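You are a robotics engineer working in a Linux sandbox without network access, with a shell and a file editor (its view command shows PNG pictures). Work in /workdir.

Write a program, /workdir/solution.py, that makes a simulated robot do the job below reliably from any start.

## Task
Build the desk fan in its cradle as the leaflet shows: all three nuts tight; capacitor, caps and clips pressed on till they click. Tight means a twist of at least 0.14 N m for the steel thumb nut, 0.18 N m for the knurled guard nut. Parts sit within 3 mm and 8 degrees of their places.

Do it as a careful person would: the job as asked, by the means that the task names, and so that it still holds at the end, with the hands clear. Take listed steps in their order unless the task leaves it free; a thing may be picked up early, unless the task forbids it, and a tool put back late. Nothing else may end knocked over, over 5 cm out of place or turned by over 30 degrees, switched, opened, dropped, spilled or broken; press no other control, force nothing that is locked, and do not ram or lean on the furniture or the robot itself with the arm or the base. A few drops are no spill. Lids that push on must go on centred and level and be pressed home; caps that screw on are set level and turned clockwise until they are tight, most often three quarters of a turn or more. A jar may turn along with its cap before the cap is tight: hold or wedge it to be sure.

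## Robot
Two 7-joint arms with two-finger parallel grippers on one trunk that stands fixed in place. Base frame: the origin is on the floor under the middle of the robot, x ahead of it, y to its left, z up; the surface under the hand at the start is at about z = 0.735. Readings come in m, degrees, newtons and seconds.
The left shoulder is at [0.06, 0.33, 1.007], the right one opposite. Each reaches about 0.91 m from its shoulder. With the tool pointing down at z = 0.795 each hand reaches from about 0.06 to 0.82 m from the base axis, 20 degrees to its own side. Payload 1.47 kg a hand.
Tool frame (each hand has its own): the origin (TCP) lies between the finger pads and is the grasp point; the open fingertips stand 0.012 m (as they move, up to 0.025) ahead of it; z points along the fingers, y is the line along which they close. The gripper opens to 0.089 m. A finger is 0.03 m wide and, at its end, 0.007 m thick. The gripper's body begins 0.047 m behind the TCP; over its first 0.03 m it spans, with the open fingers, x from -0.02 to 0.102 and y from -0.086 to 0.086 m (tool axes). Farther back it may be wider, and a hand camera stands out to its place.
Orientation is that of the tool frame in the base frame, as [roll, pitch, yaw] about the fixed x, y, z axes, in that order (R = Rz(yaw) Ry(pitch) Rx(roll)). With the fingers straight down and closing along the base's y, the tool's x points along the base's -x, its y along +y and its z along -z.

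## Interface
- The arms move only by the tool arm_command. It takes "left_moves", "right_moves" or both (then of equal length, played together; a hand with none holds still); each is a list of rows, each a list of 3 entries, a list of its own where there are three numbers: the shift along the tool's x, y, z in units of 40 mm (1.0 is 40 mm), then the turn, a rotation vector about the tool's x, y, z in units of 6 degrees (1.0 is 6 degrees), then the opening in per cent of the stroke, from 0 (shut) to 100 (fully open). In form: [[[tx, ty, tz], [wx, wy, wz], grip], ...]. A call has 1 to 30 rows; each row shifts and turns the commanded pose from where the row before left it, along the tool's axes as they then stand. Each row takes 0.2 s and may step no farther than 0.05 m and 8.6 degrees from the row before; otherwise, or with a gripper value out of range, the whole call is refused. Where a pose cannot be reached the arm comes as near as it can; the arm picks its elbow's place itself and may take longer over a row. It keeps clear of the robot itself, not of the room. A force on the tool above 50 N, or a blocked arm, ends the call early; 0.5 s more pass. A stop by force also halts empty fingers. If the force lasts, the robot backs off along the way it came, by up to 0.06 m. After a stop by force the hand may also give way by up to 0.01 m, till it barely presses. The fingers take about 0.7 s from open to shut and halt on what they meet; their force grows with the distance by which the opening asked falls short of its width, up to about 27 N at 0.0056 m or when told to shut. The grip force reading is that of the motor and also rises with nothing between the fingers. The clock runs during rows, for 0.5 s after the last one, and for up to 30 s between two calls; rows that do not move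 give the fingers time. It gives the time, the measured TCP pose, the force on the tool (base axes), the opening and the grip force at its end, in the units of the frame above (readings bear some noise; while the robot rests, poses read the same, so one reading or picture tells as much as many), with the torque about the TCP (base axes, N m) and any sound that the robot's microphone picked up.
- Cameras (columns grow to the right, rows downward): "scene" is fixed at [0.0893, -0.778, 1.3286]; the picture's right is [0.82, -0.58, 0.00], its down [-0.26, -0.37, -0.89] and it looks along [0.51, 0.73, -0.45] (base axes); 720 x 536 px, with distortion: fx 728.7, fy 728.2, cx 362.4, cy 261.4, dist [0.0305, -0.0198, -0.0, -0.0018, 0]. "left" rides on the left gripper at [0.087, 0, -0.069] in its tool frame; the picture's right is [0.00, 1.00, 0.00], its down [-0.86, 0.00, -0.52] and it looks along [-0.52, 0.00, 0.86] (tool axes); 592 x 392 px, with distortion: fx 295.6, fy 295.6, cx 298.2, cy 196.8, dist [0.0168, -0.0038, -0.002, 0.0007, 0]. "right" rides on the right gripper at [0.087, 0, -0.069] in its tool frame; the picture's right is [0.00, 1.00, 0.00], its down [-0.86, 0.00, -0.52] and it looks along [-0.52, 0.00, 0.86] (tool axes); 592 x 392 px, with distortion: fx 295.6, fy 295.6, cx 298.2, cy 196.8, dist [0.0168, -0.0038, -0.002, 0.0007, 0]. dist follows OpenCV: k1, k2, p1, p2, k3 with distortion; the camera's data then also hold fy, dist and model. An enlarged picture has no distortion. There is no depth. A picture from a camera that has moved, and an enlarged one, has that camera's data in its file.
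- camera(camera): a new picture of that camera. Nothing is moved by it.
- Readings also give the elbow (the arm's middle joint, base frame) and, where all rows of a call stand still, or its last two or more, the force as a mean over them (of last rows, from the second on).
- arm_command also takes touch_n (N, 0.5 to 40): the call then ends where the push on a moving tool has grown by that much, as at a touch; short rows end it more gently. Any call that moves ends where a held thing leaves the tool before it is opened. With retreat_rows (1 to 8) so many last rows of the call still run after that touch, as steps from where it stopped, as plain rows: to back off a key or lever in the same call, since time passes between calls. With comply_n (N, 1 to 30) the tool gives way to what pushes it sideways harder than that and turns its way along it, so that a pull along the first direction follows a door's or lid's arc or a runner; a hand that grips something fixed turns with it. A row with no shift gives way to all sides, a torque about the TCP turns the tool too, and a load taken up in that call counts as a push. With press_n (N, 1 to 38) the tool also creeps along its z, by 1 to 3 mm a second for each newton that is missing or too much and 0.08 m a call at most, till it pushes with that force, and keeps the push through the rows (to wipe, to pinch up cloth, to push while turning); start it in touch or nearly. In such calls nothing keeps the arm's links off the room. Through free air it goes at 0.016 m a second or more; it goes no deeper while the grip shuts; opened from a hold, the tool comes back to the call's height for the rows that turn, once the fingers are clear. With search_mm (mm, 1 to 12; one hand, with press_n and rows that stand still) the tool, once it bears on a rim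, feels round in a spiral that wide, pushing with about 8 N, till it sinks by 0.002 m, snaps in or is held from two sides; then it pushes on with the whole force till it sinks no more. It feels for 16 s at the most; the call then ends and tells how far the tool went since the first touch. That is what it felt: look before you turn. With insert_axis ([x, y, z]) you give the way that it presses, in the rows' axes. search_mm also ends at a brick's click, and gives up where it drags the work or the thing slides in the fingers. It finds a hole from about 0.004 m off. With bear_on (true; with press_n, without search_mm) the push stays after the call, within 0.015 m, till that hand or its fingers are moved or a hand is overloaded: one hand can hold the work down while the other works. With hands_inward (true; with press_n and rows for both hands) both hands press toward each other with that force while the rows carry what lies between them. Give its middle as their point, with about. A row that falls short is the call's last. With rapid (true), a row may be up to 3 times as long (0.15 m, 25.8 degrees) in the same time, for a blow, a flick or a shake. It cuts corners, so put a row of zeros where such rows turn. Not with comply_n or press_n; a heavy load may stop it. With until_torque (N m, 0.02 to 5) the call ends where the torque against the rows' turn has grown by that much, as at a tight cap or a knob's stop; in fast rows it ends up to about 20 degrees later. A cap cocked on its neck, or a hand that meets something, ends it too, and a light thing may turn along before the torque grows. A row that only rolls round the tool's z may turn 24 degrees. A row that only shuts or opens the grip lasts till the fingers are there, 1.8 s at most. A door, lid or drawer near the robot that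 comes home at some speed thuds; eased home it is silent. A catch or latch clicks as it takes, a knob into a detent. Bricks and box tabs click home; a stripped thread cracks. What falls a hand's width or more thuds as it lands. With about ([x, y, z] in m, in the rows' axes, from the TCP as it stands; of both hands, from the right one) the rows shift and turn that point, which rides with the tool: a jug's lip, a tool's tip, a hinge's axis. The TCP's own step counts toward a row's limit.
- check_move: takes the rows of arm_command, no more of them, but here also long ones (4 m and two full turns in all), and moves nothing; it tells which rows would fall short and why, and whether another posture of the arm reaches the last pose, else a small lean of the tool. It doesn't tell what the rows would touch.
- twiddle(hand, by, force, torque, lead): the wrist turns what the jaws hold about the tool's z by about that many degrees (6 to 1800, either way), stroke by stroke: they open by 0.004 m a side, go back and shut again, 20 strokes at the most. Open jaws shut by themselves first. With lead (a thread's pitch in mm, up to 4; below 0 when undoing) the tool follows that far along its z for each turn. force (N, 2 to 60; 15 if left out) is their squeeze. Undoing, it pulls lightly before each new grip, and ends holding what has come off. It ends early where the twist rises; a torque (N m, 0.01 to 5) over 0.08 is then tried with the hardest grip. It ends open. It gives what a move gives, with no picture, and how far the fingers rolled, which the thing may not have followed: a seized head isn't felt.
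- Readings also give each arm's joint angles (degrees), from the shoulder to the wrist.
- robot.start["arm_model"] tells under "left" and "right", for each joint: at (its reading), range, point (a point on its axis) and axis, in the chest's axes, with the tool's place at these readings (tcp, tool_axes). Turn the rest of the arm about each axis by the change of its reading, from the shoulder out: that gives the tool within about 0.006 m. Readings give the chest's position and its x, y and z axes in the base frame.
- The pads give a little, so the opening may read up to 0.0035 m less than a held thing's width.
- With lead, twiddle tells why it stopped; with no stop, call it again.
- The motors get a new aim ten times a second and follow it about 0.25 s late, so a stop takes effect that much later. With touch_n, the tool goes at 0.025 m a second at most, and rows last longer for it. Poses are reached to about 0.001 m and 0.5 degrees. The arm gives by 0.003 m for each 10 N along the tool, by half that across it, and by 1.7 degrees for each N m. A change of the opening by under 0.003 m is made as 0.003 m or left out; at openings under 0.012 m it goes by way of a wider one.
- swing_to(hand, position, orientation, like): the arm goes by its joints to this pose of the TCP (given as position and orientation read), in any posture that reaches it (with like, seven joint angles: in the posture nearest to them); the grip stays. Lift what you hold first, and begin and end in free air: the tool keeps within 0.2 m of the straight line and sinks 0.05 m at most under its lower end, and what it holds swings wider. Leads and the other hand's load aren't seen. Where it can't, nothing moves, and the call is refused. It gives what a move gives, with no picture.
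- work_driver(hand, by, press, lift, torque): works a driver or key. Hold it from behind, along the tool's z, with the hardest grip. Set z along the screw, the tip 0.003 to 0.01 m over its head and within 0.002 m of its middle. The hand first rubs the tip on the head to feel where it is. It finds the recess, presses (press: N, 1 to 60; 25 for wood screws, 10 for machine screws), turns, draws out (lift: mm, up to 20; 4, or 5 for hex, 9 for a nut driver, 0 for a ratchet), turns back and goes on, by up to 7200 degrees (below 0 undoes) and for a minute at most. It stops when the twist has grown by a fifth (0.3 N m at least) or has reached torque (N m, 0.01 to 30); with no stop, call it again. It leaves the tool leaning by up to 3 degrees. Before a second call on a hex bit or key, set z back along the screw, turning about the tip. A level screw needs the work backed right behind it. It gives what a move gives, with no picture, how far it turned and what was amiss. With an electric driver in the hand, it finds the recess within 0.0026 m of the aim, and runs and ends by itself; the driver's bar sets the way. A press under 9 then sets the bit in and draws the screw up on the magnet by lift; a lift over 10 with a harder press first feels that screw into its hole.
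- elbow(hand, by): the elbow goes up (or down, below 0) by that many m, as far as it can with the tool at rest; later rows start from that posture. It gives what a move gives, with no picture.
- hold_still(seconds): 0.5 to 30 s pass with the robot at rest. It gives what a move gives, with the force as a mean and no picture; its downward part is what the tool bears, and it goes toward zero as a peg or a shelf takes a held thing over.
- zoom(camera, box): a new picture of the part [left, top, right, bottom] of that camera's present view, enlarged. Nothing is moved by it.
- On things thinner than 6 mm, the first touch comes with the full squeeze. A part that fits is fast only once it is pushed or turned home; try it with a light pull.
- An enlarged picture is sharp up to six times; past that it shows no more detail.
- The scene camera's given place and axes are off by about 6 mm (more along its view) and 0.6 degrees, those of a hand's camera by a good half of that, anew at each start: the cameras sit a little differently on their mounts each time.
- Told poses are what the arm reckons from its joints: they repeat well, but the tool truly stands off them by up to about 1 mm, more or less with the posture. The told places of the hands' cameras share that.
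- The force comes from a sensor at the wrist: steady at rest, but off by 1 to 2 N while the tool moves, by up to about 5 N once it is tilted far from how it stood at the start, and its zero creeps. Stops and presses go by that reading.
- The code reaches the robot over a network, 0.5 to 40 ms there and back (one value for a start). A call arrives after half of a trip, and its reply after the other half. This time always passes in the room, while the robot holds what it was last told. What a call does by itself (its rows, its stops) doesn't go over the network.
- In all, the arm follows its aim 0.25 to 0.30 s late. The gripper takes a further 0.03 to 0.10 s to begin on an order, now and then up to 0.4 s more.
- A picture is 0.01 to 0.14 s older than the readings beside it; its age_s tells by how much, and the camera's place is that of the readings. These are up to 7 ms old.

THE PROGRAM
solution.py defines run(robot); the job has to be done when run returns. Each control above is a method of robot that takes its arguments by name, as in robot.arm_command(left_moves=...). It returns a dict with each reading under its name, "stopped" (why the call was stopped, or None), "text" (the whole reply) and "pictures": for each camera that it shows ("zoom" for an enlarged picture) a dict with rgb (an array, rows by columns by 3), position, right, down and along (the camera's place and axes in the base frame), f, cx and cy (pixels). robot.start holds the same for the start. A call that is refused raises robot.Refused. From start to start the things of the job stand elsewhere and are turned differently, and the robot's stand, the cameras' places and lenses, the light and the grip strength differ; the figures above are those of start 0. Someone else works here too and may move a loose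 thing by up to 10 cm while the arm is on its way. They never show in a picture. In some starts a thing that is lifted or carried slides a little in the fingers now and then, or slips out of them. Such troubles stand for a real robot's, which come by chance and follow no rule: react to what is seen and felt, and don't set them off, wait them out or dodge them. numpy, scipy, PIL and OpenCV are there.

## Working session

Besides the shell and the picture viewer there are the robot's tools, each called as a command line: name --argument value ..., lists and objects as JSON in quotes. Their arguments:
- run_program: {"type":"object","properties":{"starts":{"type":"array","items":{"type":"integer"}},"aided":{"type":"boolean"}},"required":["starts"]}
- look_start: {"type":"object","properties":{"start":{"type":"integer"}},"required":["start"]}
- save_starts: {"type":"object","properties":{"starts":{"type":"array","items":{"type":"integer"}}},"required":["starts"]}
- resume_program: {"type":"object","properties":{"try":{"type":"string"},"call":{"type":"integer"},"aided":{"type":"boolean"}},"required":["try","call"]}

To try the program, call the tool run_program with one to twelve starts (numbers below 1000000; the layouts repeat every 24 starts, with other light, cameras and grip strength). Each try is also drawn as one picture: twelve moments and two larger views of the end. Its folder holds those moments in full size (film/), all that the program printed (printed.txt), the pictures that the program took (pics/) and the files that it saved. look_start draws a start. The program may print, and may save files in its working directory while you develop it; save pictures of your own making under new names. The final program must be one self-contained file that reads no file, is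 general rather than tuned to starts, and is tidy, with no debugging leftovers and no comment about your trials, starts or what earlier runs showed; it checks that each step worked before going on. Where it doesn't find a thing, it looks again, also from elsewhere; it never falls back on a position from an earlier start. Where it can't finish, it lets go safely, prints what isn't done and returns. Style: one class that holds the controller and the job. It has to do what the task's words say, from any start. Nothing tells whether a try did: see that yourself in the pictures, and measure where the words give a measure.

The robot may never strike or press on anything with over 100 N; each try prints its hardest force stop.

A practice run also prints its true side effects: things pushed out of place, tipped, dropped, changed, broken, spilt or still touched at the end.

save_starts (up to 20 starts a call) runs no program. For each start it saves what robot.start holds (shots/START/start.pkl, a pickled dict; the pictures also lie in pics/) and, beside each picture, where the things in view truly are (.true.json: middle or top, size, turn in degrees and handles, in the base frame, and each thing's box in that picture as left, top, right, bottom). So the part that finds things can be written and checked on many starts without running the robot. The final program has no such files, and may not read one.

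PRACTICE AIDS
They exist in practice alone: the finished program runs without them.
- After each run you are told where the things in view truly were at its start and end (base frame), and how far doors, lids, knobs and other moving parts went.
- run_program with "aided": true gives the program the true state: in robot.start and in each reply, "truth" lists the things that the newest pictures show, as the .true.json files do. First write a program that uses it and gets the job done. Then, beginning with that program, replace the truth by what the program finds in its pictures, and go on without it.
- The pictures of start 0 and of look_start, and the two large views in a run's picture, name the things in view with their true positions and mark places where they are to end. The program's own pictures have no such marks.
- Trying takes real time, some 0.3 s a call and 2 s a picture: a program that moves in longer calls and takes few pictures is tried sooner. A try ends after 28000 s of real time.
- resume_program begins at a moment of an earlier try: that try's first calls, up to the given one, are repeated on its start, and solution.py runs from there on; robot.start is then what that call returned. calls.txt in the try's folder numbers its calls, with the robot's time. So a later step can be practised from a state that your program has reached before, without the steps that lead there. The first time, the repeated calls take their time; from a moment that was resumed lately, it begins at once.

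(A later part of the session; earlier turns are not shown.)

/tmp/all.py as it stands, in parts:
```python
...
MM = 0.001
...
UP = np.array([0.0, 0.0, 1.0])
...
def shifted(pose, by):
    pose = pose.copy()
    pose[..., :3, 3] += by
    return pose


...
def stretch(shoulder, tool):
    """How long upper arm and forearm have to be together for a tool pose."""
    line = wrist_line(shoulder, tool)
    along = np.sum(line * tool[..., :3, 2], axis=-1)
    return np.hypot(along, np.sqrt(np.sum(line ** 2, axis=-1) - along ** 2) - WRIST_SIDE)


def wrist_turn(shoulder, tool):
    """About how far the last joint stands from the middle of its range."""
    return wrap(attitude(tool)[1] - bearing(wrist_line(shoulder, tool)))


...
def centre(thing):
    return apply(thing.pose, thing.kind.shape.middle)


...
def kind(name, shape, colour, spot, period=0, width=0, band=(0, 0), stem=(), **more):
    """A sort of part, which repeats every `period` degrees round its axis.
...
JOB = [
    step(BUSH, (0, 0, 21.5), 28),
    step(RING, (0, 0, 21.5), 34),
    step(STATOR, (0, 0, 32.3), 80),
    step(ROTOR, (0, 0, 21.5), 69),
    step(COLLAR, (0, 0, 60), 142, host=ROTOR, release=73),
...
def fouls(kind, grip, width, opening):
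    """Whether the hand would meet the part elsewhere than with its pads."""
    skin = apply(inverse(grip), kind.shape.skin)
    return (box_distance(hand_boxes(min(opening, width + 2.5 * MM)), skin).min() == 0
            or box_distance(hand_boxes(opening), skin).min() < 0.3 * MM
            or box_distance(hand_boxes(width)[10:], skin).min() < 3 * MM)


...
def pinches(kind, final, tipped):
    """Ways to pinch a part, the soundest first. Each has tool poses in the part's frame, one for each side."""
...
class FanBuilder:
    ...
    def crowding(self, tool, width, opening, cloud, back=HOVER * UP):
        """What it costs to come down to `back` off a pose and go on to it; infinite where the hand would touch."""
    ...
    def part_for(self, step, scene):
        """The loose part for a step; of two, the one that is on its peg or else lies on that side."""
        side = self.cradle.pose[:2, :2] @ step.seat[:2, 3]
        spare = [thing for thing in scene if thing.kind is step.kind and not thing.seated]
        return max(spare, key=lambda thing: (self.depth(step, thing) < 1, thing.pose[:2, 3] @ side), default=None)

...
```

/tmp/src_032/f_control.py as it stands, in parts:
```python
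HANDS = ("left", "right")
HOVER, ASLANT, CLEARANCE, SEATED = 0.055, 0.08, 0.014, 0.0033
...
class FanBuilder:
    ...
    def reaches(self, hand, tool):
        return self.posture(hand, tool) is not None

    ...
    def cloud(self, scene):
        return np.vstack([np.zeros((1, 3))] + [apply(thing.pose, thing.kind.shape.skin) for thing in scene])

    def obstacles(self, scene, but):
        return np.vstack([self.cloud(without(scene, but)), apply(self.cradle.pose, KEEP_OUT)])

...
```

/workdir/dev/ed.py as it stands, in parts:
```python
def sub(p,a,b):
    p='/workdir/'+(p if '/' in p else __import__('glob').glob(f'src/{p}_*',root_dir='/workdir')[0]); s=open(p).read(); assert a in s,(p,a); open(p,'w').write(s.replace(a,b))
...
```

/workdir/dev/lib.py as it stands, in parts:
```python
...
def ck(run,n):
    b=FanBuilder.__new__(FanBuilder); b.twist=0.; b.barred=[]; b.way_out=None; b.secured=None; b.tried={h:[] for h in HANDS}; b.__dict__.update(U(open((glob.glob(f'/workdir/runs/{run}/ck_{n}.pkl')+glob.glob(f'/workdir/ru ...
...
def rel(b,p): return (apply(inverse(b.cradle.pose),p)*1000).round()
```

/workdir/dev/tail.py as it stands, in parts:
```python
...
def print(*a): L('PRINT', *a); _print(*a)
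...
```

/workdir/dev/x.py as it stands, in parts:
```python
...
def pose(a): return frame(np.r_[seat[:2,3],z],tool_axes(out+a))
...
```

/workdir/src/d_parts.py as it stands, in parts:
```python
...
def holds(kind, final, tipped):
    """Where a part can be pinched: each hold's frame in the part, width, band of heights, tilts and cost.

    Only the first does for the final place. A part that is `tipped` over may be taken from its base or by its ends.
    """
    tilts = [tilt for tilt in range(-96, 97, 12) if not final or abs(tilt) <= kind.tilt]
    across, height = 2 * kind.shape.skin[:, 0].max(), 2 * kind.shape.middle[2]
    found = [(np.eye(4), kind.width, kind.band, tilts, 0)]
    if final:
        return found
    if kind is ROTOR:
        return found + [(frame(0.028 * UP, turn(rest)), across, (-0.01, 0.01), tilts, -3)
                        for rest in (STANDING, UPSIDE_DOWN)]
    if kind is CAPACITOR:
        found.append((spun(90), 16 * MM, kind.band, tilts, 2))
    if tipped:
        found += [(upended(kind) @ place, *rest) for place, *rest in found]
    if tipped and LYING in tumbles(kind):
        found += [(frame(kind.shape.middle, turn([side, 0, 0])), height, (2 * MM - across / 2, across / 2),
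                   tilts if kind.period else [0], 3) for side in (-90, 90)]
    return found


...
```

```bash
cd /workdir; cat src/i_job.py
```

```text
    # ------------------------------------------------------------ taking and placing

    def others(self, thing):
        return [other for other in self.things
                if other is not thing and np.linalg.norm((other.pose - thing.pose)[:3, 3]) < 0.22]

    def seated(self, kind):
        return next(thing for thing in self.things if thing.kind is kind and thing.seated)

    def refit(self, pictures, thing, freedom, reach, least=0.32, yaws=(0,), **options):
        """Measures a thing anew, close to where it was; tells whether the pictures show it there."""
        others, poses = self.others(thing), [thing.pose @ spun(yaw) for yaw in yaws]
        pose, support = best_fit(pictures, thing.kind.shape, poses, freedom, reach, others, **options)
        shown = support / thing.kind.clarity > least - 0.15 * colour_share(pictures, thing.kind, pose, others)
        if shown:
            thing.pose = pose
        return shown

    def take(self, thing, plan):
        """Grips a thing as planned, after close looks at it; a second try at one place does without a clear view."""
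        hand, kind, grip = plan.hand, thing.kind, thing.pose @ plan.grip
        self.take_turn(hand)
        again = any(np.linalg.norm((grip - tried)[:3, 3]) < 0.04 for tried in self.tried[hand])
        self.tried[hand].append(grip)
        hover, wide = shifted(grip, plan.back), min(plan.opening + 0.02, STROKE)
        cramped = self.crowding(hover, wide, wide, self.obstacles(self.things, thing))
        self.opening[hand] = plan.opening if cramped else wide
        self.travel(hand, hover)
        self.errand, self.way_out = thing, hover if plan.back[:2].any() else None
        level = [3, 3, 0.5, 0, 0, 3 * (kind.period > 0 or 45 < slant(thing.pose) < 135)]
        if not self.refit([self.look_at(hand, kind, thing.pose)], thing, level, 4) and not again:
            raise RuntimeError(f"the {kind.name} is not where it was")
        self.opening[hand] = plan.opening
        self.move(hand, shifted(thing.pose @ plan.grip, plan.back / 3), step=0.012, touch_n=10)
        self.aim[hand] = self.tool[hand]
        touched = self.move(hand, thing.pose @ plan.grip, step=0.005, touch_n=6)
        if self.off(hand, thing.pose @ plan.grip) > (2.5 if touched else 3.5) * MM:
            raise RuntimeError(f"the fingers did not get down to the {kind.name}")
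        if touched:
            self.rise(hand, 1.2 * MM)
        if not self.refit([self.look_at(hand, kind, thing.pose)], thing, level, 1.5) and not again:
            raise RuntimeError(f"the {kind.name} is not between the fingers")
        self.play(hand, [0.0])
        gap = underside(thing) - TABLE
        thing.overrated = gap if gap < 3.5 * MM else 0
        thing.held, thing.width, thing.support = inverse(self.tool[hand]) @ thing.pose, self.width(hand), 0.5
        if not -4.5 * MM < thing.width - plan.way.width < 2 * MM:
            self.play(hand, [plan.opening])
            raise RuntimeError(f"the fingers did not close on the {kind.name}")
        self.load[hand] = thing

    def back_out(self, hand):
        """Takes a hand that has slipped in aslant out again."""
        way_out, self.way_out = self.way_out, None
        if way_out is not None:
            self.move(hand, way_out, step=0.008)

    def lift(self, hand):
        """Lifts the load; a rotor that was lying gets room to swing down."""
        load = self.load[hand]
        self.back_out(hand)
        self.rise(hand, 0.02, step=0.007)
        if load.kind is ROTOR and slant(load.pose) > 45 and load.width < 0.02:
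            self.move(hand, self.within_reach(hand, shifted(self.aim[hand], 0.06 * UP), ARM_LENGTH), step=0.02)
        self.weigh_up(hand)

    def weigh_up(self, hand):
        """Measures how the load sits in the fingers; tells whether it is seen there."""
        thing, kind = self.load[hand], self.load[hand].kind
        picture = self.look_at(hand, kind, self.tool[hand] @ thing.held)
        thing.pose, axes, pivot = picture.tool @ thing.held, picture.tool[:3, :3], apply(picture.tool, 0.02 * UP)
        pose, support = fit([picture], kind.shape, thing.pose, [0.6, 1, 0.6, 0.7, 1.5, 1], 2, axes=axes, pivot=pivot)
        origin = thing.pose
        for again in (False, True):
            if support < min(thing.support - 0.1, 0.45) or (kind is ROTOR and not again):
                starts = [shifted(turned(origin @ spun(yaw), pitch * axes[:, 1], pivot), axes @ (x, 0, z) * MM)
                          for x, z, pitch, yaw in slides(kind)]
                slid = max((fit([picture], kind.shape, start, [2, 1, 3, 2, 6, 5], 5, axes=axes, pivot=pivot)
                            for start in starts), key=lambda result: result[1])
                if slid[1] < support + 0.03:
                    break
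                origin, (pose, support) = slid[0], slid
        seen = support > 0.3 * kind.clarity
        if seen:
            thing.pose, thing.held, thing.support = pose, inverse(picture.tool) @ pose, support
        return seen

    def tool_for(self, hand, goal):
        """The tool pose that brings the load to a pose."""
        return goal @ inverse(self.load[hand].held)

    def height(self, hand):
        """How high the base of the load is above the bench."""
        load = self.load[hand]
        return (self.tool[hand] @ load.held)[2, 3] - load.overrated - TABLE

    def let_go(self, hand, opening):
        self.load[hand] = None
        self.play(hand, [opening])

    def set_down(self, hand, goal, opening):
        """Sets the load down on the bench; a place where that fails is not used again."""
        thing, middle = self.load[hand], apply(goal, self.load[hand].kind.shape.middle)
        self.barred.append(middle)
        self.travel(hand, shifted(self.tool_for(hand, goal), 0.014 * UP))
        self.weigh_up(hand)
        self.move(hand, shifted(self.tool_for(hand, goal), -1 * MM * UP), step=0.003, touch_n=3)
        self.let_go(hand, opening)
        self.barred.pop()
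        thing.pose = shifted(goal, (centre(thing) - middle) * (1, 1, 0))
        thing.pose[2, 3] -= underside(thing) - TABLE
        self.rise(hand, HOVER)

    def sight(self, hand, step):
        """How the part that carries the peg or hole stands off its due place, as this camera has it from here."""
        host = self.seated(step.host)
        mouth = apply(self.seat(step), (step.entry - step.seat[2, 3]) * UP)
        picture = self.look(hand, mouth, max(step.kind.shape.radius + 0.015, 0.05))
        play = [1, 1, 0] if host.kind is ROTOR else [0, 0, 0.3 if host is self.cradle else 1.5]
        pose, support = fit([picture], host.kind.shape, host.pose, [1, 1, 0.4] + play, 3, self.others(host),
                            pivot=host.pose[:3, 3])
        return pose @ inverse(host.pose) if support > 0.25 else np.eye(4)

    def lower(self, step, plan):
        """Brings the load over its peg or hole and lowers it till it bears."""
        hand, drift = plan.hand, np.eye(4)

        def at(height):
            level = TABLE + height + self.load[hand].overrated
            place = np.r_[apply(drift, np.r_[plan.goal[:2, 3], level])[:2], level]
            tool = self.tool_for(hand, frame(place, turn(bearing(drift[:3, 0]) * UP) @ plan.goal[:3, :3]))
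            if 180 - slant(tool) > abs(plan.way.tilt) + 22:
                raise RuntimeError(f"the {step.kind.name} has turned too far in the fingers")
            return tool

        self.travel(hand, at(step.entry + CLEARANCE))
        if not self.weigh_up(hand):
            raise RuntimeError(f"the {step.kind.name} is not seen in the fingers")
        drift = self.sight(hand, step)
        self.move(hand, at(step.entry + 0.011))
        if not self.move(hand, at(step.entry + 4 * MM), step=2 * MM, touch_n=5):
            self.aim[hand] = self.tool[hand]
            count = int((step.entry - step.release) / 0.004) + 4
            heights = np.linspace(step.entry + 4 * MM, step.release - 3 * MM, count)
            self.play(hand, [at(height) for height in heights[1:]], touch_n=6)

    def insert(self, step, plan):
        """Takes the load to its seat, feeling for the way in where it catches."""
        hand, self.clicked = plan.hand, False
        on_peg = self.depth(step, self.load[hand]) < np.inf
        if not on_peg:
            self.lift(hand)
        for attempt in range(3 + on_peg):
            if attempt or not on_peg:
                self.lower(step, plan)
            if self.height(hand) > step.release + 2.5 * MM:
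                self.press(hand, 8, search_mm=3)
            if self.height(hand) < step.release + 2.5 * MM:
                return
            self.rise(hand, step.entry + CLEARANCE - self.height(hand), step=0.008)
        raise RuntimeError(f"the {step.kind.name} would not go home")

    def press(self, hand, force, rows=2, **options):
        """Presses straight down."""
        down = -self.aim[hand][2, :3]
        self.play(hand, [self.aim[hand]] * rows, press_n=force, insert_axis=down.tolist(), **options)

    def click_home(self, step, hand):
        for force in (10, 15, 20, 26, 32):
            if not self.clicked:
                self.press(hand, force, rows=5)
        if not self.clicked:
            raise RuntimeError(f"the {step.kind.name} did not click")

    def screw(self, step, hand):
        """Turns a nut down in strokes of the wrist that keep the fingers' links off the rotor's shaft.

        The pads slip on a nut not far above its due torque, so the last strokes ask for less and less of a margin.
        """
        kind, seat, shoulder = step.kind, self.seat(step), self.shoulder[hand]
        tips = seat[:3, 3] + 5 * MM * UP
        grips = [frame(tips + tip_reach(kind.width) * UP, seat[:3, :3] @ tool_axes(side)) for side in (0, 180)]
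        middle = min(grips, key=lambda grip: abs(wrist_turn(shoulder, grip)))
        leaning = np.degrees(max(stretch(shoulder, middle) - ARM_LENGTH + 0.01, 0) / WRIST_BACK)
        middle = turned(middle, leaning * heading(bearing(wrist_line(shoulder, middle)) - 90), tips)
        opening = kind.width + 5 * MM

        def stroke(start, end, pace):
            return [middle @ spun(angle) for angle in np.linspace(start, end, int(abs(end - start) / pace) + 2)]

        def angle():
            return bearing((inverse(middle) @ self.aim[hand])[:3, 0])

        def regrip():
            self.play(hand, [opening] + stroke(angle(), -65, 23)[1:] + [0.0])
            if self.width(hand) < kind.width - 4.5 * MM:
                raise RuntimeError(f"the {kind.name} is not on its thread")

        self.load[hand] = None
        self.play(hand, [opening] + self.line(hand, self.aim[hand], middle, step=0.005))
        self.aim[hand] = shifted(self.aim[hand], (self.tool[hand] - self.aim[hand])[:3, 3] / 2)
        self.move(hand, middle, step=0.005)
        for _ in range(32):
            regrip()
            if self.play(hand, stroke(-65, 65, 23)[1:], until_torque=0.11):
                for margin in (1.4, 1.3, 1.2, 1.1):
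                    regrip()
                    if self.play(hand, stroke(-65, 35, 4)[1:], until_torque=margin * step.finish):
                        return self.play(hand, [opening] + stroke(angle(), 0, 23)[1:])
        raise RuntimeError(f"the {kind.name} does not get tight")

    # ------------------------------------------------------------ the job

    def relay(self, thing, plan):
        self.take(thing, plan)
        self.lift(plan.hand)
        self.set_down(plan.hand, plan.goal, plan.opening)
        if not self.refit([self.look_at(plan.hand, thing.kind, thing.pose)], thing, [3, 3, 0.5, 0, 0, 3], 3):
            raise RuntimeError(f"the {thing.kind.name} did not stay as it was set down")
        self.errand = None

    def lay_out(self):
        """Moves the parts that could not be taken to their seats when their turn comes, while there is still room."""
        for step, thing, scene in self.foresee():
            for _ in range(4):
                thing.ready = thing.ready or self.plan_step(step, thing, thing.pose, scene) is not None
                plan = None if thing.ready else self.plan_relay(step, thing, self.things, scene)
                if plan is None:
                    break
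                self.relay(thing, plan)

    def make_room(self, step, thing):
        """Moves away a part that keeps the hand from a thing."""
        tree, rest = cKDTree(apply(thing.pose, thing.kind.shape.skin)), self.things
        near = [(tree.query(apply(other.pose, other.kind.shape.skin))[0].min(), later, other, scene)
                for later, other, scene in self.foresee() if other is not thing]
        for _, later, other, scene in sorted(near, key=lambda entry: entry[0])[:3]:
            rest = without(rest, other)
            if self.plan_step(step, thing, thing.pose, rest) or self.plan_relay(step, thing, rest, rest):
                plan = self.plan_relay(later, other, self.things, scene)
                if plan:
                    return self.relay(other, plan)
        self.errand = thing
        raise RuntimeError(f"there is no room to take the {thing.kind.name}")

    def prepare(self, step):
        """A step's part and the plan for it, after moving whatever has to be moved first."""
        for _ in range(5):
            self.lay_out()
            thing = self.part_for(step, self.things)
            if thing is None:
                raise RuntimeError(f"the {step.kind.name} was not found")
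            plan = self.plan_step(step, thing, thing.pose, self.things)
            if plan:
                return thing, plan
            if not thing.ready:
                self.make_room(step, thing)
            thing.ready = False
        raise RuntimeError(f"there is no way to take the {step.kind.name} to its seat")

    def fit_part(self, step):
        """Takes a step's part to its seat, makes it fast, and looks whether it sits there."""
        kind, thing = step.kind, self.part_for(step, self.things)
        if thing and (not step.finish or self.secured is step) and self.depth(step, thing) < SEATED:
            return self.book(step, thing)
        if kind is FRONT_GUARD:
            self.measure_twist()
        thing, plan = self.prepare(step)
        hand = plan.hand
        self.take(thing, plan)
        self.insert(step, plan)
        if step.finish == "click":
            self.click_home(step, hand)
        if step.finish in (None, "click"):
            self.let_go(hand, plan.opening)
        else:
            self.screw(step, hand)
        self.secured = step
        self.rise(hand, 0.05)
        thing.pose = shifted(plan.goal, (step.seat[2, 3] - step.release) * UP)
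        picture = self.look_at(hand, kind, thing.pose)
        seen = self.refit([picture], thing, [0.6, 0.6, 3, 2, 2, 2], 3, 0.44, twists(kind), pivot=thing.pose[:3, 3])
        if not seen or self.depth(step, thing) > SEATED:
            raise RuntimeError(f"the {kind.name} is not seen on its seat")
        self.book(step, thing)

    def book(self, step, thing):
        """Counts a part as fitted."""
        thing.pose = upright(self.seat(step)[:3, 3], bearing(thing.pose[:3, 0]))
        thing.seated, self.errand, self.tried = True, None, {hand: [] for hand in HANDS}

    def empty_hand(self):
        """Sets down what the working hand still holds, and lifts the hand clear."""
        hand = self.working
        if hand is None:
            return
        thing = self.load[hand]
        if not thing and self.opening[hand] == 0 and self.width(hand) > 2 * MM:
            self.play(hand, [self.width(hand) + 6 * MM])
        self.back_out(hand)
        self.rise(hand, 0.05)
        if thing:
            swing, azimuth = attitude(self.tool[hand])
            tool = self.tool[hand] if np.linalg.norm(swing) < 30 else frame(axes=tool_axes(azimuth))
            body, pose = apply(tool, self.body(hand)), tool @ thing.held
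            foot = np.r_[apply(pose, thing.kind.shape.middle)[:2], body[:, 2].min() - TABLE]
            goals = [shifted(pose, spot - foot) for spot in self.free_spots(thing)]
            goal = min(goals, key=lambda goal: self.strain(hand, self.tool_for(hand, goal)[None], HOVER)[0])
            self.set_down(hand, goal, thing.width + 0.01)

    def recover(self, step):
        """After a setback: empties the hand, and finds the part that was being handled and any that it has moved."""
        self.empty_hand()
        lost = self.errand
        if lost:
            self.things = without(self.things, lost)
            pictures = self.circle_round(np.r_[centre(lost)[:2], (TABLE + centre(lost)[2]) / 2], 0.13)
            moved = [thing for thing in self.things if not thing.seated and self.missing(pictures, thing)]
            self.things, self.errand = without(self.things, *moved), None
            for thing in [lost] + moved:
                self.retrieve(thing.kind, pictures, thing)
        elif not self.part_for(step, self.things):
            self.retrieve(step.kind, [])

    def persist(self, step):
        """Does a step, with new tries after setbacks."""
        for attempt in range(8):
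            try:
                if attempt:
                    self.recover(step)
                return self.fit_part(step)
            except self.setbacks as setback:
                print(f"Setback: {setback}.")
        raise RuntimeError(f"the {step.kind.name} could not be fitted")

    def build(self):
        try:
            self.get_bearings()
            for step in JOB:
                self.persist(step)
            print("The fan is built.")
        except self.setbacks as failure:
            print(f"Stopped: {failure}. Not fitted:", ", ".join(step.kind.name for step in self.steps_left()))
        for last_move in (self.empty_hand, self.withdraw):
            try:
                last_move()
            except self.setbacks as setback:
                print(f"Setback: {setback}.")


def run(robot):
    FanBuilder(robot).build()
```

```bash
cd /workdir; cat > /tmp/t72b.py <<'E'
exec(open('/workdir/dev/lib.py').read())
import collections
b=ck('032_start72/',0); th=b.part_for(JOB[10],b.things); cloud=b.obstacles(b.things,th); cloud=cloud[np.linalg.norm(cloud-th.pose[:3,3],axis=1)<.3]
print(rel(b,centre(th)),centre(th),b.cradle.pose.round(3), b.shoulder)
for way in pinches(th.kind,False,True):
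    if abs(way.tilt)<60 or way.width<0.03: continue
    for i,g in enumerate(way.grips):
        T=th.pose@g
        if T[2,2]>-0.45: continue
        op=way.width+5*MM
        if b.crowding(T,way.width,op,cloud)==np.inf or fouls(th.kind,g,way.width,op): continue
        L=[(stretch(b.shoulder[h],T).round(3),stretch(b.shoulder[h],shifted(T,HOVER*UP)).round(3), round(wrist_turn(b.shoulder[h],T)), b.reaches(h,T)) for h in HANDS]
        print(way.tilt,way.offset,round(way.floor*1e3),round(way.width*1e3),i,'tcp in part',(g[:3,3]*1e3).round(),L)
E
OMP_NUM_THREADS=1 python3 /tmp/t72b.py; grep -n "HOVER\b.*=\|ASLANT.*=\|CLEARANCE.*=" src/*.py | head; cat src/f_control.py
```

```text
[-39. -70.   8.] [0.71 0.01 0.74] [[-0.01 -1.   -0.    0.64]
 [ 1.   -0.01 -0.    0.04]
 [ 0.   -0.    1.    0.73]
 [ 0.    0.    0.    1.  ]] {'left': array([0.06, 0.33, 1.01]), 'right': array([ 0.06, -0.33,  1.01])}
-84 4 10 34 0 tcp in part [ 0. 20. -1.] [(np.float64(0.677), np.float64(0.68), 50, False), (np.float64(0.697), np.float64(0.7), -1, False)]
84 -4 10 34 1 tcp in part [ 0. 20. -1.] [(np.float64(0.677), np.float64(0.68), -130, False), (np.float64(0.697), np.float64(0.7), 179, False)]
-96 0 10 34 0 tcp in part [ 0. 24.  4.] [(np.float64(0.642), np.float64(0.644), 54, True), (np.float64(0.64), np.float64(0.643), -1, True)]
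96 0 10 34 1 tcp in part [ 0. 24.  4.] [(np.float64(0.642), np.float64(0.644), -126, True), (np.float64(0.64), np.float64(0.643), 179, False)]
-60 -4 2 34 0 tcp in part [ 0. 25. -1.] [(np.float64(0.747), np.float64(0.749), 45, False), (np.float64(0.804), np.float64(0.807), -1, False)]
60 4 2 34 1 tcp in part [ 0. 25. -1.] [(np.float64(0.747), np.float64(0.749), -135, False), (np.float64(0.804), np.float64(0.807), 179, False)]
-96 4 10 34 0 tcp in part [ 0. 20.  4.] [(np.float64(0.642), np.float64(0.644), 54, True), (np.float64(0.64), np.float64(0.642), -1, True)]
96 -4 10 34 1 tcp in part [ 0. 20.  4.] [(np.float64(0.642), np.float64(0.644), -126, True), (np.float64(0.64), np.float64(0.642), 179, False)]
-84 4 13 34 0 tcp in part [ 0. 20. -4.] [(np.float64(0.679), np.float64(0.681), 50, False), (np.float64(0.7), np.float64(0.703), -1, False)]
84 -4 13 34 1 tcp in part [ 0. 20. -4.] [(np.float64(0.679), np.float64(0.681), -130, False), (np.float64(0.7), np.float64(0.703), 179, False)]
-96 0 13 34 0 tcp in part [ 0. 24.  1.] [(np.float64(0.644), np.float64(0.646), 54, False), (np.float64(0.643), np.float64(0.646), -1, False)]
96 0 13 34 1 tcp in part [ 0. 24.  1.] [(np.float64(0.644), np.float64(0.646), -126, False), (np.float64(0.643), np.float64(0.646), 179, False)]
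-96 4 -9 34 1 tcp in part [ 0. 20.  3.] [(np.float64(0.674), np.float64(0.677), -129, False), (np.float64(0.692), np.float64(0.695), 179, False)]
96 -4 -9 34 0 tcp in part [ 0. 20.  3.] [(np.float64(0.674), np.float64(0.677), 51, False), (np.float64(0.692), np.float64(0.695), -1, False)]
-96 4 13 34 0 tcp in part [ 0. 20.  1.] [(np.float64(0.644), np.float64(0.646), 54, False), (np.float64(0.643), np.float64(0.645), -1, False)]
96 -4 13 34 1 tcp in part [ 0. 20.  1.] [(np.float64(0.644), np.float64(0.646), -126, False), (np.float64(0.643), np.float64(0.645), 179, False)]
-96 0 -9 34 1 tcp in part [ 0. 24.  3.] [(np.float64(0.674), np.float64(0.677), -129, False), (np.float64(0.692), np.float64(0.696), 179, False)]
96 0 -9 34 0 tcp in part [ 0. 24.  3.] [(np.float64(0.674), np.float64(0.677), 51, False), (np.float64(0.692), np.float64(0.696), -1, False)]
src/f_control.py:2:HOVER, ASLANT, CLEARANCE, SEATED = 0.055, 0.08, 0.014, 0.0033
src/i_job.py:161:            self.rise(hand, step.entry + CLEARANCE - self.height(hand), step=0.008)
HANDS = ("left", "right")
HOVER, ASLANT, CLEARANCE, SEATED = 0.055, 0.08, 0.014, 0.0033
SIDE = dict(left=1, right=-1)
VIEWS = (  # two rounds of places from above which the whole bench is seen
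    [(0.36, 0.24), (0.56, 0.3), (0.74, 0.27), (0.52, 0), (0.36, -0.24), (0.56, -0.3), (0.74, -0.27), (0.72, -0.02)],
    [(0.3, 0), (0.45, 0.36), (0.68, 0.38), (0.66, 0.12), (0.45, -0.1), (0.45, -0.38), (0.68, -0.38), (0.73, -0.14)])


class FanBuilder:
    """The controller of both arms, what it knows of the bench, and the job."""

    def __init__(self, robot):
        self.robot = robot
        self.setbacks = (RuntimeError, ValueError, robot.Refused)
        self.models = robot.start["arm_model"]
        self.chest = frame(robot.start["chest position"], np.transpose(robot.start["chest axes"]))
        self.shoulder = {hand: apply(self.chest, self.models[hand]["point"][0]) for hand in HANDS}
        self.lens = {hand: robot.start["pictures"][hand] for hand in HANDS}
        self.mount = {hand: np.eye(4) for hand in HANDS}
        self.offset = {hand: np.zeros(3) for hand in HANDS}
        self.bias = {hand: (camera_pose(self.lens[hand]) @ inverse(CAMERA))[:3, 3] - robot.start[hand + "_position"]
                     for hand in HANDS}
        self.reading, self.tool, self.clicked = None, {}, False
        self.note(robot.start)
        self.aim = dict(self.tool)
        self.opening = dict.fromkeys(HANDS, STROKE)
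        self.cradle, self.twist, self.things, self.barred = None, 0.0, [], []
        self.load = dict.fromkeys(HANDS)
        self.tried = {hand: [] for hand in HANDS}
        self.working, self.errand, self.secured, self.way_out = None, None, None, None

    # ------------------------------------------------------------ moving

    def note(self, reading):
        self.reading = reading
        self.clicked |= any(sound in str(reading.get("heard")) for sound in ("snap", "click"))
        for hand in HANDS:
            axes = Rotation.from_euler("xyz", reading[hand + "_orientation"], degrees=True).as_matrix()
            self.tool[hand] = frame(reading[hand + "_position"] + self.bias[hand] + self.offset[hand], axes)

    def width(self, hand):
        return self.reading[hand + "_width"]

    def elbow_droop(self, hand):
        return abs(self.reading[hand + "_joint angles"][2])

    def posture(self, hand, tool):
        if stretch(self.shoulder[hand], tool) > ARM_LENGTH:
            return None
        return solve_arm(self.models[hand], inverse(self.chest) @ tool)

    def reaches(self, hand, tool):
        return self.posture(hand, tool) is not None

    def play(self, hand, rows, **options):
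        """Moves through rows, each a tool pose or an opening; returns why it stopped early, or None."""
        while rows:
            start, end, opening, steps = self.aim[hand], self.aim[hand], self.opening[hand], []
            for row in rows[:30]:
                before = end
                end, opening = (row, opening) if np.ndim(row) else (end, row)
                step = inverse(before) @ end
                steps.append([(step[:3, 3] / 0.04).tolist(), (rotation_vector(step) / 6).tolist(),
                              float(np.clip(100 * opening / STROKE, 0, 100))])
            self.note(self.robot.arm_command(**{hand + "_moves": steps}, **options))
            rows, here, stopped = rows[30:], self.tool[hand], self.reading["stopped"]
            self.opening[hand] = opening
            if "search_mm" in options:
                self.aim[hand] = frame(here[:3, 3], end[:3, :3])
            elif "press_n" in options:
                self.aim[hand] = shifted(end, (here - end)[2, 3] * UP)
            else:
                self.aim[hand] = nearest_between(start, end, here) if stopped else end
            if np.linalg.norm(difference(self.aim[hand], here)) > 7:
                self.aim[hand] = here
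            self.mind_load(hand)
            if stopped:
                return stopped
        return None

    def mind_load(self, hand):
        load = self.load[hand]
        if load:
            load.pose = self.tool[hand] @ load.held
            if self.width(hand) < load.width / 2 or "left the tool" in str(self.reading["stopped"]):
                self.load[hand] = None
                raise RuntimeError(f"the {load.kind.name} has slipped out of the fingers")

    def line(self, hand, start, goal, step=0.04, angle=7.0):
        """Poses along a straight line on which the last joint stays within its range."""
        shoulder = self.shoulder[hand]
        (swing0, azimuth0), (swing1, _) = attitude(start), attitude(goal)
        spin = (wrist_turn(shoulder, goal) - wrist_turn(shoulder, start)
                + wrap(bearing(wrist_line(shoulder, goal)) - bearing(wrist_line(shoulder, start))))
        if abs(wrap(spin)) < 12:
            spin = wrap(spin)
        way = goal[:3, 3] - start[:3, 3]
        count = int(max(np.linalg.norm(way) / step, (abs(spin) + np.linalg.norm(swing1 - swing0)) / angle)) + 1
        return [frame(start[:3, 3] + t * way, turn(swing0 + t * (swing1 - swing0)) @ tool_axes(azimuth0 + t * spin))
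                for t in np.arange(1, count + 1) / count]

    def move(self, hand, goal, step=0.04, rest=0, **options):
        return self.play(hand, self.line(hand, self.aim[hand], goal, step) + [goal] * rest, **options)

    def swing(self, hand, goal):
        """Goes by the joints into the elbow-up posture for a pose; tells whether it could."""
        angles = self.posture(hand, goal)
        if angles is None:
            return False
        try:
            self.note(self.robot.swing_to(
                hand=hand, position=(goal[:3, 3] - self.bias[hand] - self.offset[hand]).tolist(), like=angles.tolist(),
                orientation=Rotation.from_matrix(goal[:3, :3]).as_euler("xyz", degrees=True).tolist()))
        except self.robot.Refused:
            return False
        arrived = self.off(hand, goal) < 5 * MM and not self.reading["stopped"]
        self.aim[hand] = goal if arrived else self.tool[hand]
        return arrived

    def cloud(self, scene):
        return np.vstack([np.zeros((1, 3))] + [apply(thing.pose, thing.kind.shape.skin) for thing in scene])

    def obstacles(self, scene, but):
        return np.vstack([self.cloud(without(scene, but)), apply(self.cradle.pose, KEEP_OUT)])

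    def body(self, hand):
        """Points on a hand and its load, in the tool frame."""
        load = self.load[hand]
        if load is None:
            return hand_skin(round(self.opening[hand], 3))
        return np.vstack([hand_skin(round(load.width, 3)), apply(load.held, load.kind.shape.skin[::3])])

    def lifts(self, hand, poses):
        """How much each pose has to be raised to keep the hand and its load well above everything."""
        def cells(points):
            return tuple(np.clip((points[:, :2] + (0, 0.75)) // 0.005, 0, 299).astype(int).T)

        body, cloud = self.body(hand), self.obstacles(self.things, self.load[hand])
        heights = np.full((300, 300), TABLE, np.float32)
        np.maximum.at(heights, cells(cloud), cloud[:, 2])
        heights = cv2.dilate(heights, np.ones((7, 7))) + 0.02
        return np.array([max(0, (heights[cells(points)] - points[:, 2]).max())
                         for points in (apply(pose, body) for pose in poses)])

    def travel(self, hand, goal):
        """Goes up and across to a pose, clear of all that is known, and feels its way down to it."""
        start = self.aim[hand]
        poses = [start] + self.line(hand, start, goal, step=0.02)
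        heights = np.array([pose[2, 3] for pose in poses]) + self.lifts(hand, poses)
        heights = maximum_filter1d(heights, 3)
        heights = np.minimum(np.maximum.accumulate(heights), np.maximum.accumulate(heights[::-1])[::-1])
        path = [start]
        for pose, height in zip(poses, heights):
            pose = self.within_reach(hand, shifted(pose, (height - pose[2, 3]) * UP), ARM_LENGTH + 2 * MM)
            path += self.line(hand, path[-1], pose, step=0.03, angle=8)
        if heights[-1] < goal[2, 3] + 5 * MM:
            stopped = self.play(hand, path[1:] + self.line(hand, path[-1], goal))
        else:
            stopped = self.play(hand, path[1:]) or self.move(hand, goal, step=0.015, touch_n=10)
        if not stopped and (self.off(hand, goal) > 4 * MM or self.elbow_droop(hand) > 72):
            self.raise_elbow(hand)
            stopped = self.move(hand, goal, step=0.015, touch_n=10)
        if stopped or self.off(hand, goal) > 6 * MM:
            raise RuntimeError(f"the {hand} hand did not get where it was sent")

    def off(self, hand, goal):
        return np.linalg.norm((self.tool[hand] - goal)[:3, 3])

    def rise(self, hand, by, step=0.015):
        return self.move(hand, shifted(self.aim[hand], by * UP), step=step, rest=1)

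    def raise_elbow(self, hand):
        """Gives an arm its elbow-up posture back, well above everything."""
        high = shifted(self.aim[hand], (self.lifts(hand, [self.aim[hand]])[0] + 0.04) * UP)
        high = self.within_reach(hand, high, ARM_LENGTH - 0.01)
        if self.reaches(hand, high):
            self.move(hand, high)
            self.swing(hand, high)
            self.mind_load(hand)

    def within_reach(self, hand, tool, length):
        """The pose, drawn towards the shoulder till the arm is no longer than `length`."""
        inward = -heading(bearing(wrist_line(self.shoulder[hand], tool)))
        return shifted(tool, max(stretch(self.shoulder[hand], tool) - length, 0) * inward)

    def take_turn(self, hand):
        """Parks the other hand, and makes this one ready."""
        if self.working != hand:
            self.withdraw()
        self.working = hand
        if self.elbow_droop(hand) > 15:
            self.raise_elbow(hand)

    def withdraw(self):
        if self.working:
            self.park(self.working)

    def park(self, hand):
        home = frame([0.40, 0.52 * SIDE[hand], 1.06], tool_axes(0))
        if self.cradle:
            self.opening[hand] = STROKE
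            self.travel(hand, home)
        self.swing(hand, home)
        self.working = None
```

```bash
cd /workdir; cat dev/lib.py | head -40; cat dev/pl.py; cat dev/ed.py; cat dev/mk
```

```text
import glob,pickle,json,sys,time
open('/tmp/all.py','w').write(_src:=''.join(open(f).read() for f in sorted(glob.glob('/workdir/src/*.py')))); exec(compile(_src,'/tmp/all.py','exec'))
np.set_printoptions(precision=2,suppress=True,linewidth=170)
NAMES={'bronze bush':BUSH,'oil wick ring':RING,'motor stator':STATOR,'motor rotor':ROTOR,'thrust collar':COLLAR,'spacer sleeve':SLEEVE,'motor end bell':BELL,'rear fan guard':REAR_GUARD,'fan propeller':PROPELLER,'front fan guard':FRONT_GUARD,'steel thumb nut':NUT,'motor capacitor':CAPACITOR,'knurled guard nut':GUARD_NUT,'spinner cap':SPINNER}
def truth(s):
    T={}
    for f in glob.glob(f'/workdir/shots/{s%24}/pics/*.true.json'):
        for t in json.load(open(f))['things']: T[(t['name'],tuple(t['centre']))]=t
    return list(T.values())
def survey(s): return [develop(p,p['hand'],p['tool'],STROKE) for p in pickle.load(open(f'/workdir/runs/008_start{s}/survey.pkl','rb'))]
def draw(p,items,name,k=1):
    im=cv2.resize(p.rgb[:,:,::-1].astype('u1'),None,fx=k,fy=k,interpolation=cv2.INTER_CUBIC)
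    for shape,pose in items:
        for u in outline(p,shape,pose)[1]: cv2.circle(im,tuple(int(((a+.5)*k-.5)*16) for a in u),12,(255,0,255),-1,cv2.LINE_AA,4)
    cv2.imwrite(name,im)
def old(f):
    d=pickle.load(open(f[:-4]+'.pkl','rb')); d['rgb']=cv2.imread(f)[:,:,::-1]; h=f[-6]
    p=develop(d,h,frame(*d['tool']),d['width']); c={'l':[0.02,-1.13,-3.76,.24,.18,.17],'r':[-4.0,1.68,-2.71,-.37,.06,.14]}[h]
    p.pose=p.told@frame(np.array(c[:3])*MM,turn(c[3:])); return p
def olds(*pats): return [old(f) for p in pats for f in sorted(glob.glob(f'/workdir/runs/006_start1/{p}.png'))]
def climb(P,build,x,steps=(2,1,.5,.25),fix=()):
    """coordinate search on edge support; build(x)->(shape,pose)"""
    def sc(x,s):
        sh,T=build(Record(**x)); w=[]
        for p in P:
            _,u,n=outline(p,sh,T)
            if len(u)>3: w.append(nearest_edges(p,u,n,max(1,s*0.6*scale(p,T[:3,3])))[1])
        return np.concatenate(w).mean()
    for s in steps:
        b=sc(x,s)
        for it in range(6):
            moved=False
            for k in x:
                if k in fix: continue
                for d in (s,-s):
                    y={**x,k:x[k]+d}; v=sc(y,s)
                    if v>b+1e-4: x,b,moved=y,v,True; break
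            if not moved: break
    print(round(b,2),', '.join(f'{k}={v:.1f}' for k,v in x.items())); return x
def crop(p,k,T,name,z=3):
exec(open('/workdir/dev/lib.py').read())
def dry(b,name):
    t0=time.time(); out=[]
    def take(thing,plan): b.errand=thing; b.working=plan.hand; b.p=plan
    def set_down(hand,goal,opening):
        t=b.errand; out.append(f'<{t.kind.name[:9]} {hand[0]}{b.p.way.tilt} {slant(t.pose):.0f}>{slant(goal):.0f}>'); t.pose=goal
    b.take,b.set_down=take,set_down; b.refit=lambda *a:True; b.look_at=lambda *a:None
    for st in JOB:
        for _ in range(3):
            b.lay_out(); th=b.part_for(st,b.things)
            if th is None: out.append('MISSING '+st.kind.name); b.things.append(Record(kind=st.kind,pose=b.cradle.pose@st.seat,seated=True)); break
            p=b.plan_step(st,th,th.pose,b.things)
            if p: break
            try:
                if not th.ready: out.append('room:'); b.make_room(st,th)
            except RuntimeError: break
            th.ready=False
        if th is None: continue
        out.append(f'{p.hand[0]}{p.way.tilt}/{p.cost:.0f}' if p else 'FAIL '+st.kind.name); th.pose,th.seated=b.cradle.pose@st.seat,True
        if p: b.working=p.hand
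    print(name,f'{time.time()-t0:.0f}s',' '.join(out),flush=True)
for a in sys.argv[1:]:
    if '_' in a: b=ck(a+'/../'+a,0) if 0 else ck(a+'/',0)
    else: b=fake(int(a))
    b.lift=lambda h:None
    for t in b.things: t.ready=False
    dry(b,a)
def sub(p,a,b):
    p='/workdir/'+(p if '/' in p else __import__('glob').glob(f'src/{p}_*',root_dir='/workdir')[0]); s=open(p).read(); assert a in s,(p,a); open(p,'w').write(s.replace(a,b))
def cut(p,a,z,b):
    p='/workdir/'+(p if '/' in p else __import__('glob').glob(f'src/{p}_*',root_dir='/workdir')[0]); s=open(p).read(); i=s.index(a); j=s.index(z,i+1) if z else len(s); open(p,'w').write(s[:i]+b+s[j:])
#!/bin/bash
# dev/mk [last] [run-dir checkpoint[:first]] [extra]
cd /workdir; cat src/*.py dev/tail.py > solution.py; python3 -m py_compile solution.py || exit 1
python3 - "$@" <<'P'
import sys,json,re
a=sys.argv[1:]; c={}
if a: c['last']=int(a[0])
if len(a)>2:
    k=a[2].split(':')
    c['ck']=f'/workdir/runs/{a[1]}/ck_{k[0]}.pkl'; c['first']=int(k[-1])
    print(re.findall(f'== checkpoint {k[0]} call.*',open(f'/workdir/runs/{a[1]}/log.txt').read()))
if len(a)>3: c['extra']=a[3]
import os
c.update(json.loads(os.environ.get('CFG','{}')))
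open('/workdir/solution.py','a').write(f'_CFG = {c!r}\n')
P
```

```bash
cd /workdir; cat > /tmp/e.py <<'E'
exec(open('/workdir/dev/ed.py').read())
sub('d',"tilts = [tilt for tilt in range(-96, 97, 12) if not final or abs(tilt) <= kind.tilt]","tilts = [tilt for tilt in (*range(-108, 109, 12), -102, 102) if not final or abs(tilt) <= kind.tilt]")
E
python3 /tmp/e.py; OMP_NUM_THREADS=1 python3 /tmp/t72b.py | grep "True"; OMP_NUM_THREADS=1 python3 dev/pl.py 032_start72
```

```text
-96 0 10 34 0 tcp in part [ 0. 24.  4.] [(np.float64(0.642), np.float64(0.644), 54, True), (np.float64(0.64), np.float64(0.643), -1, True)]
96 0 10 34 1 tcp in part [ 0. 24.  4.] [(np.float64(0.642), np.float64(0.644), -126, True), (np.float64(0.64), np.float64(0.643), 179, False)]
-102 0 10 34 0 tcp in part [ 0. 24.  6.] [(np.float64(0.626), np.float64(0.628), 56, True), (np.float64(0.613), np.float64(0.615), -1, True)]
102 0 10 34 1 tcp in part [ 0. 24.  6.] [(np.float64(0.626), np.float64(0.628), -124, True), (np.float64(0.613), np.float64(0.615), 179, False)]
-96 4 10 34 0 tcp in part [ 0. 20.  4.] [(np.float64(0.642), np.float64(0.644), 54, True), (np.float64(0.64), np.float64(0.642), -1, True)]
96 -4 10 34 1 tcp in part [ 0. 20.  4.] [(np.float64(0.642), np.float64(0.644), -126, True), (np.float64(0.64), np.float64(0.642), 179, False)]
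-108 0 10 34 0 tcp in part [ 0. 23.  9.] [(np.float64(0.611), np.float64(0.612), 58, True), (np.float64(0.588), np.float64(0.588), -1, True)]
108 0 10 34 1 tcp in part [ 0. 23.  9.] [(np.float64(0.611), np.float64(0.612), -122, True), (np.float64(0.588), np.float64(0.588), 179, False)]
-102 0 13 34 0 tcp in part [ 0. 24.  3.] [(np.float64(0.628), np.float64(0.629), 56, True), (np.float64(0.616), np.float64(0.618), -1, True)]
102 0 13 34 1 tcp in part [ 0. 24.  3.] [(np.float64(0.628), np.float64(0.629), -124, True), (np.float64(0.616), np.float64(0.618), 179, False)]
-108 0 13 34 0 tcp in part [ 0. 23.  6.] [(np.float64(0.613), np.float64(0.614), 57, True), (np.float64(0.591), np.float64(0.591), -1, True)]
108 0 13 34 1 tcp in part [ 0. 23.  6.] [(np.float64(0.613), np.float64(0.614), -123, True), (np.float64(0.591), np.float64(0.591), 179, False)]
032_start72 33s <thumb nut r-24 0>0> <capacitor r-102 90>90> <capacitor l-48 90>0> l0/5 l0/4 l0/2 l0/1 l-12/4 l0/3 r0/3 r-12/3 l0/2 l0/1 l12/3 l0/2 l0/1 l0/2 l0/3 r-12/4 l0/4 r-12/4 l12/4
```

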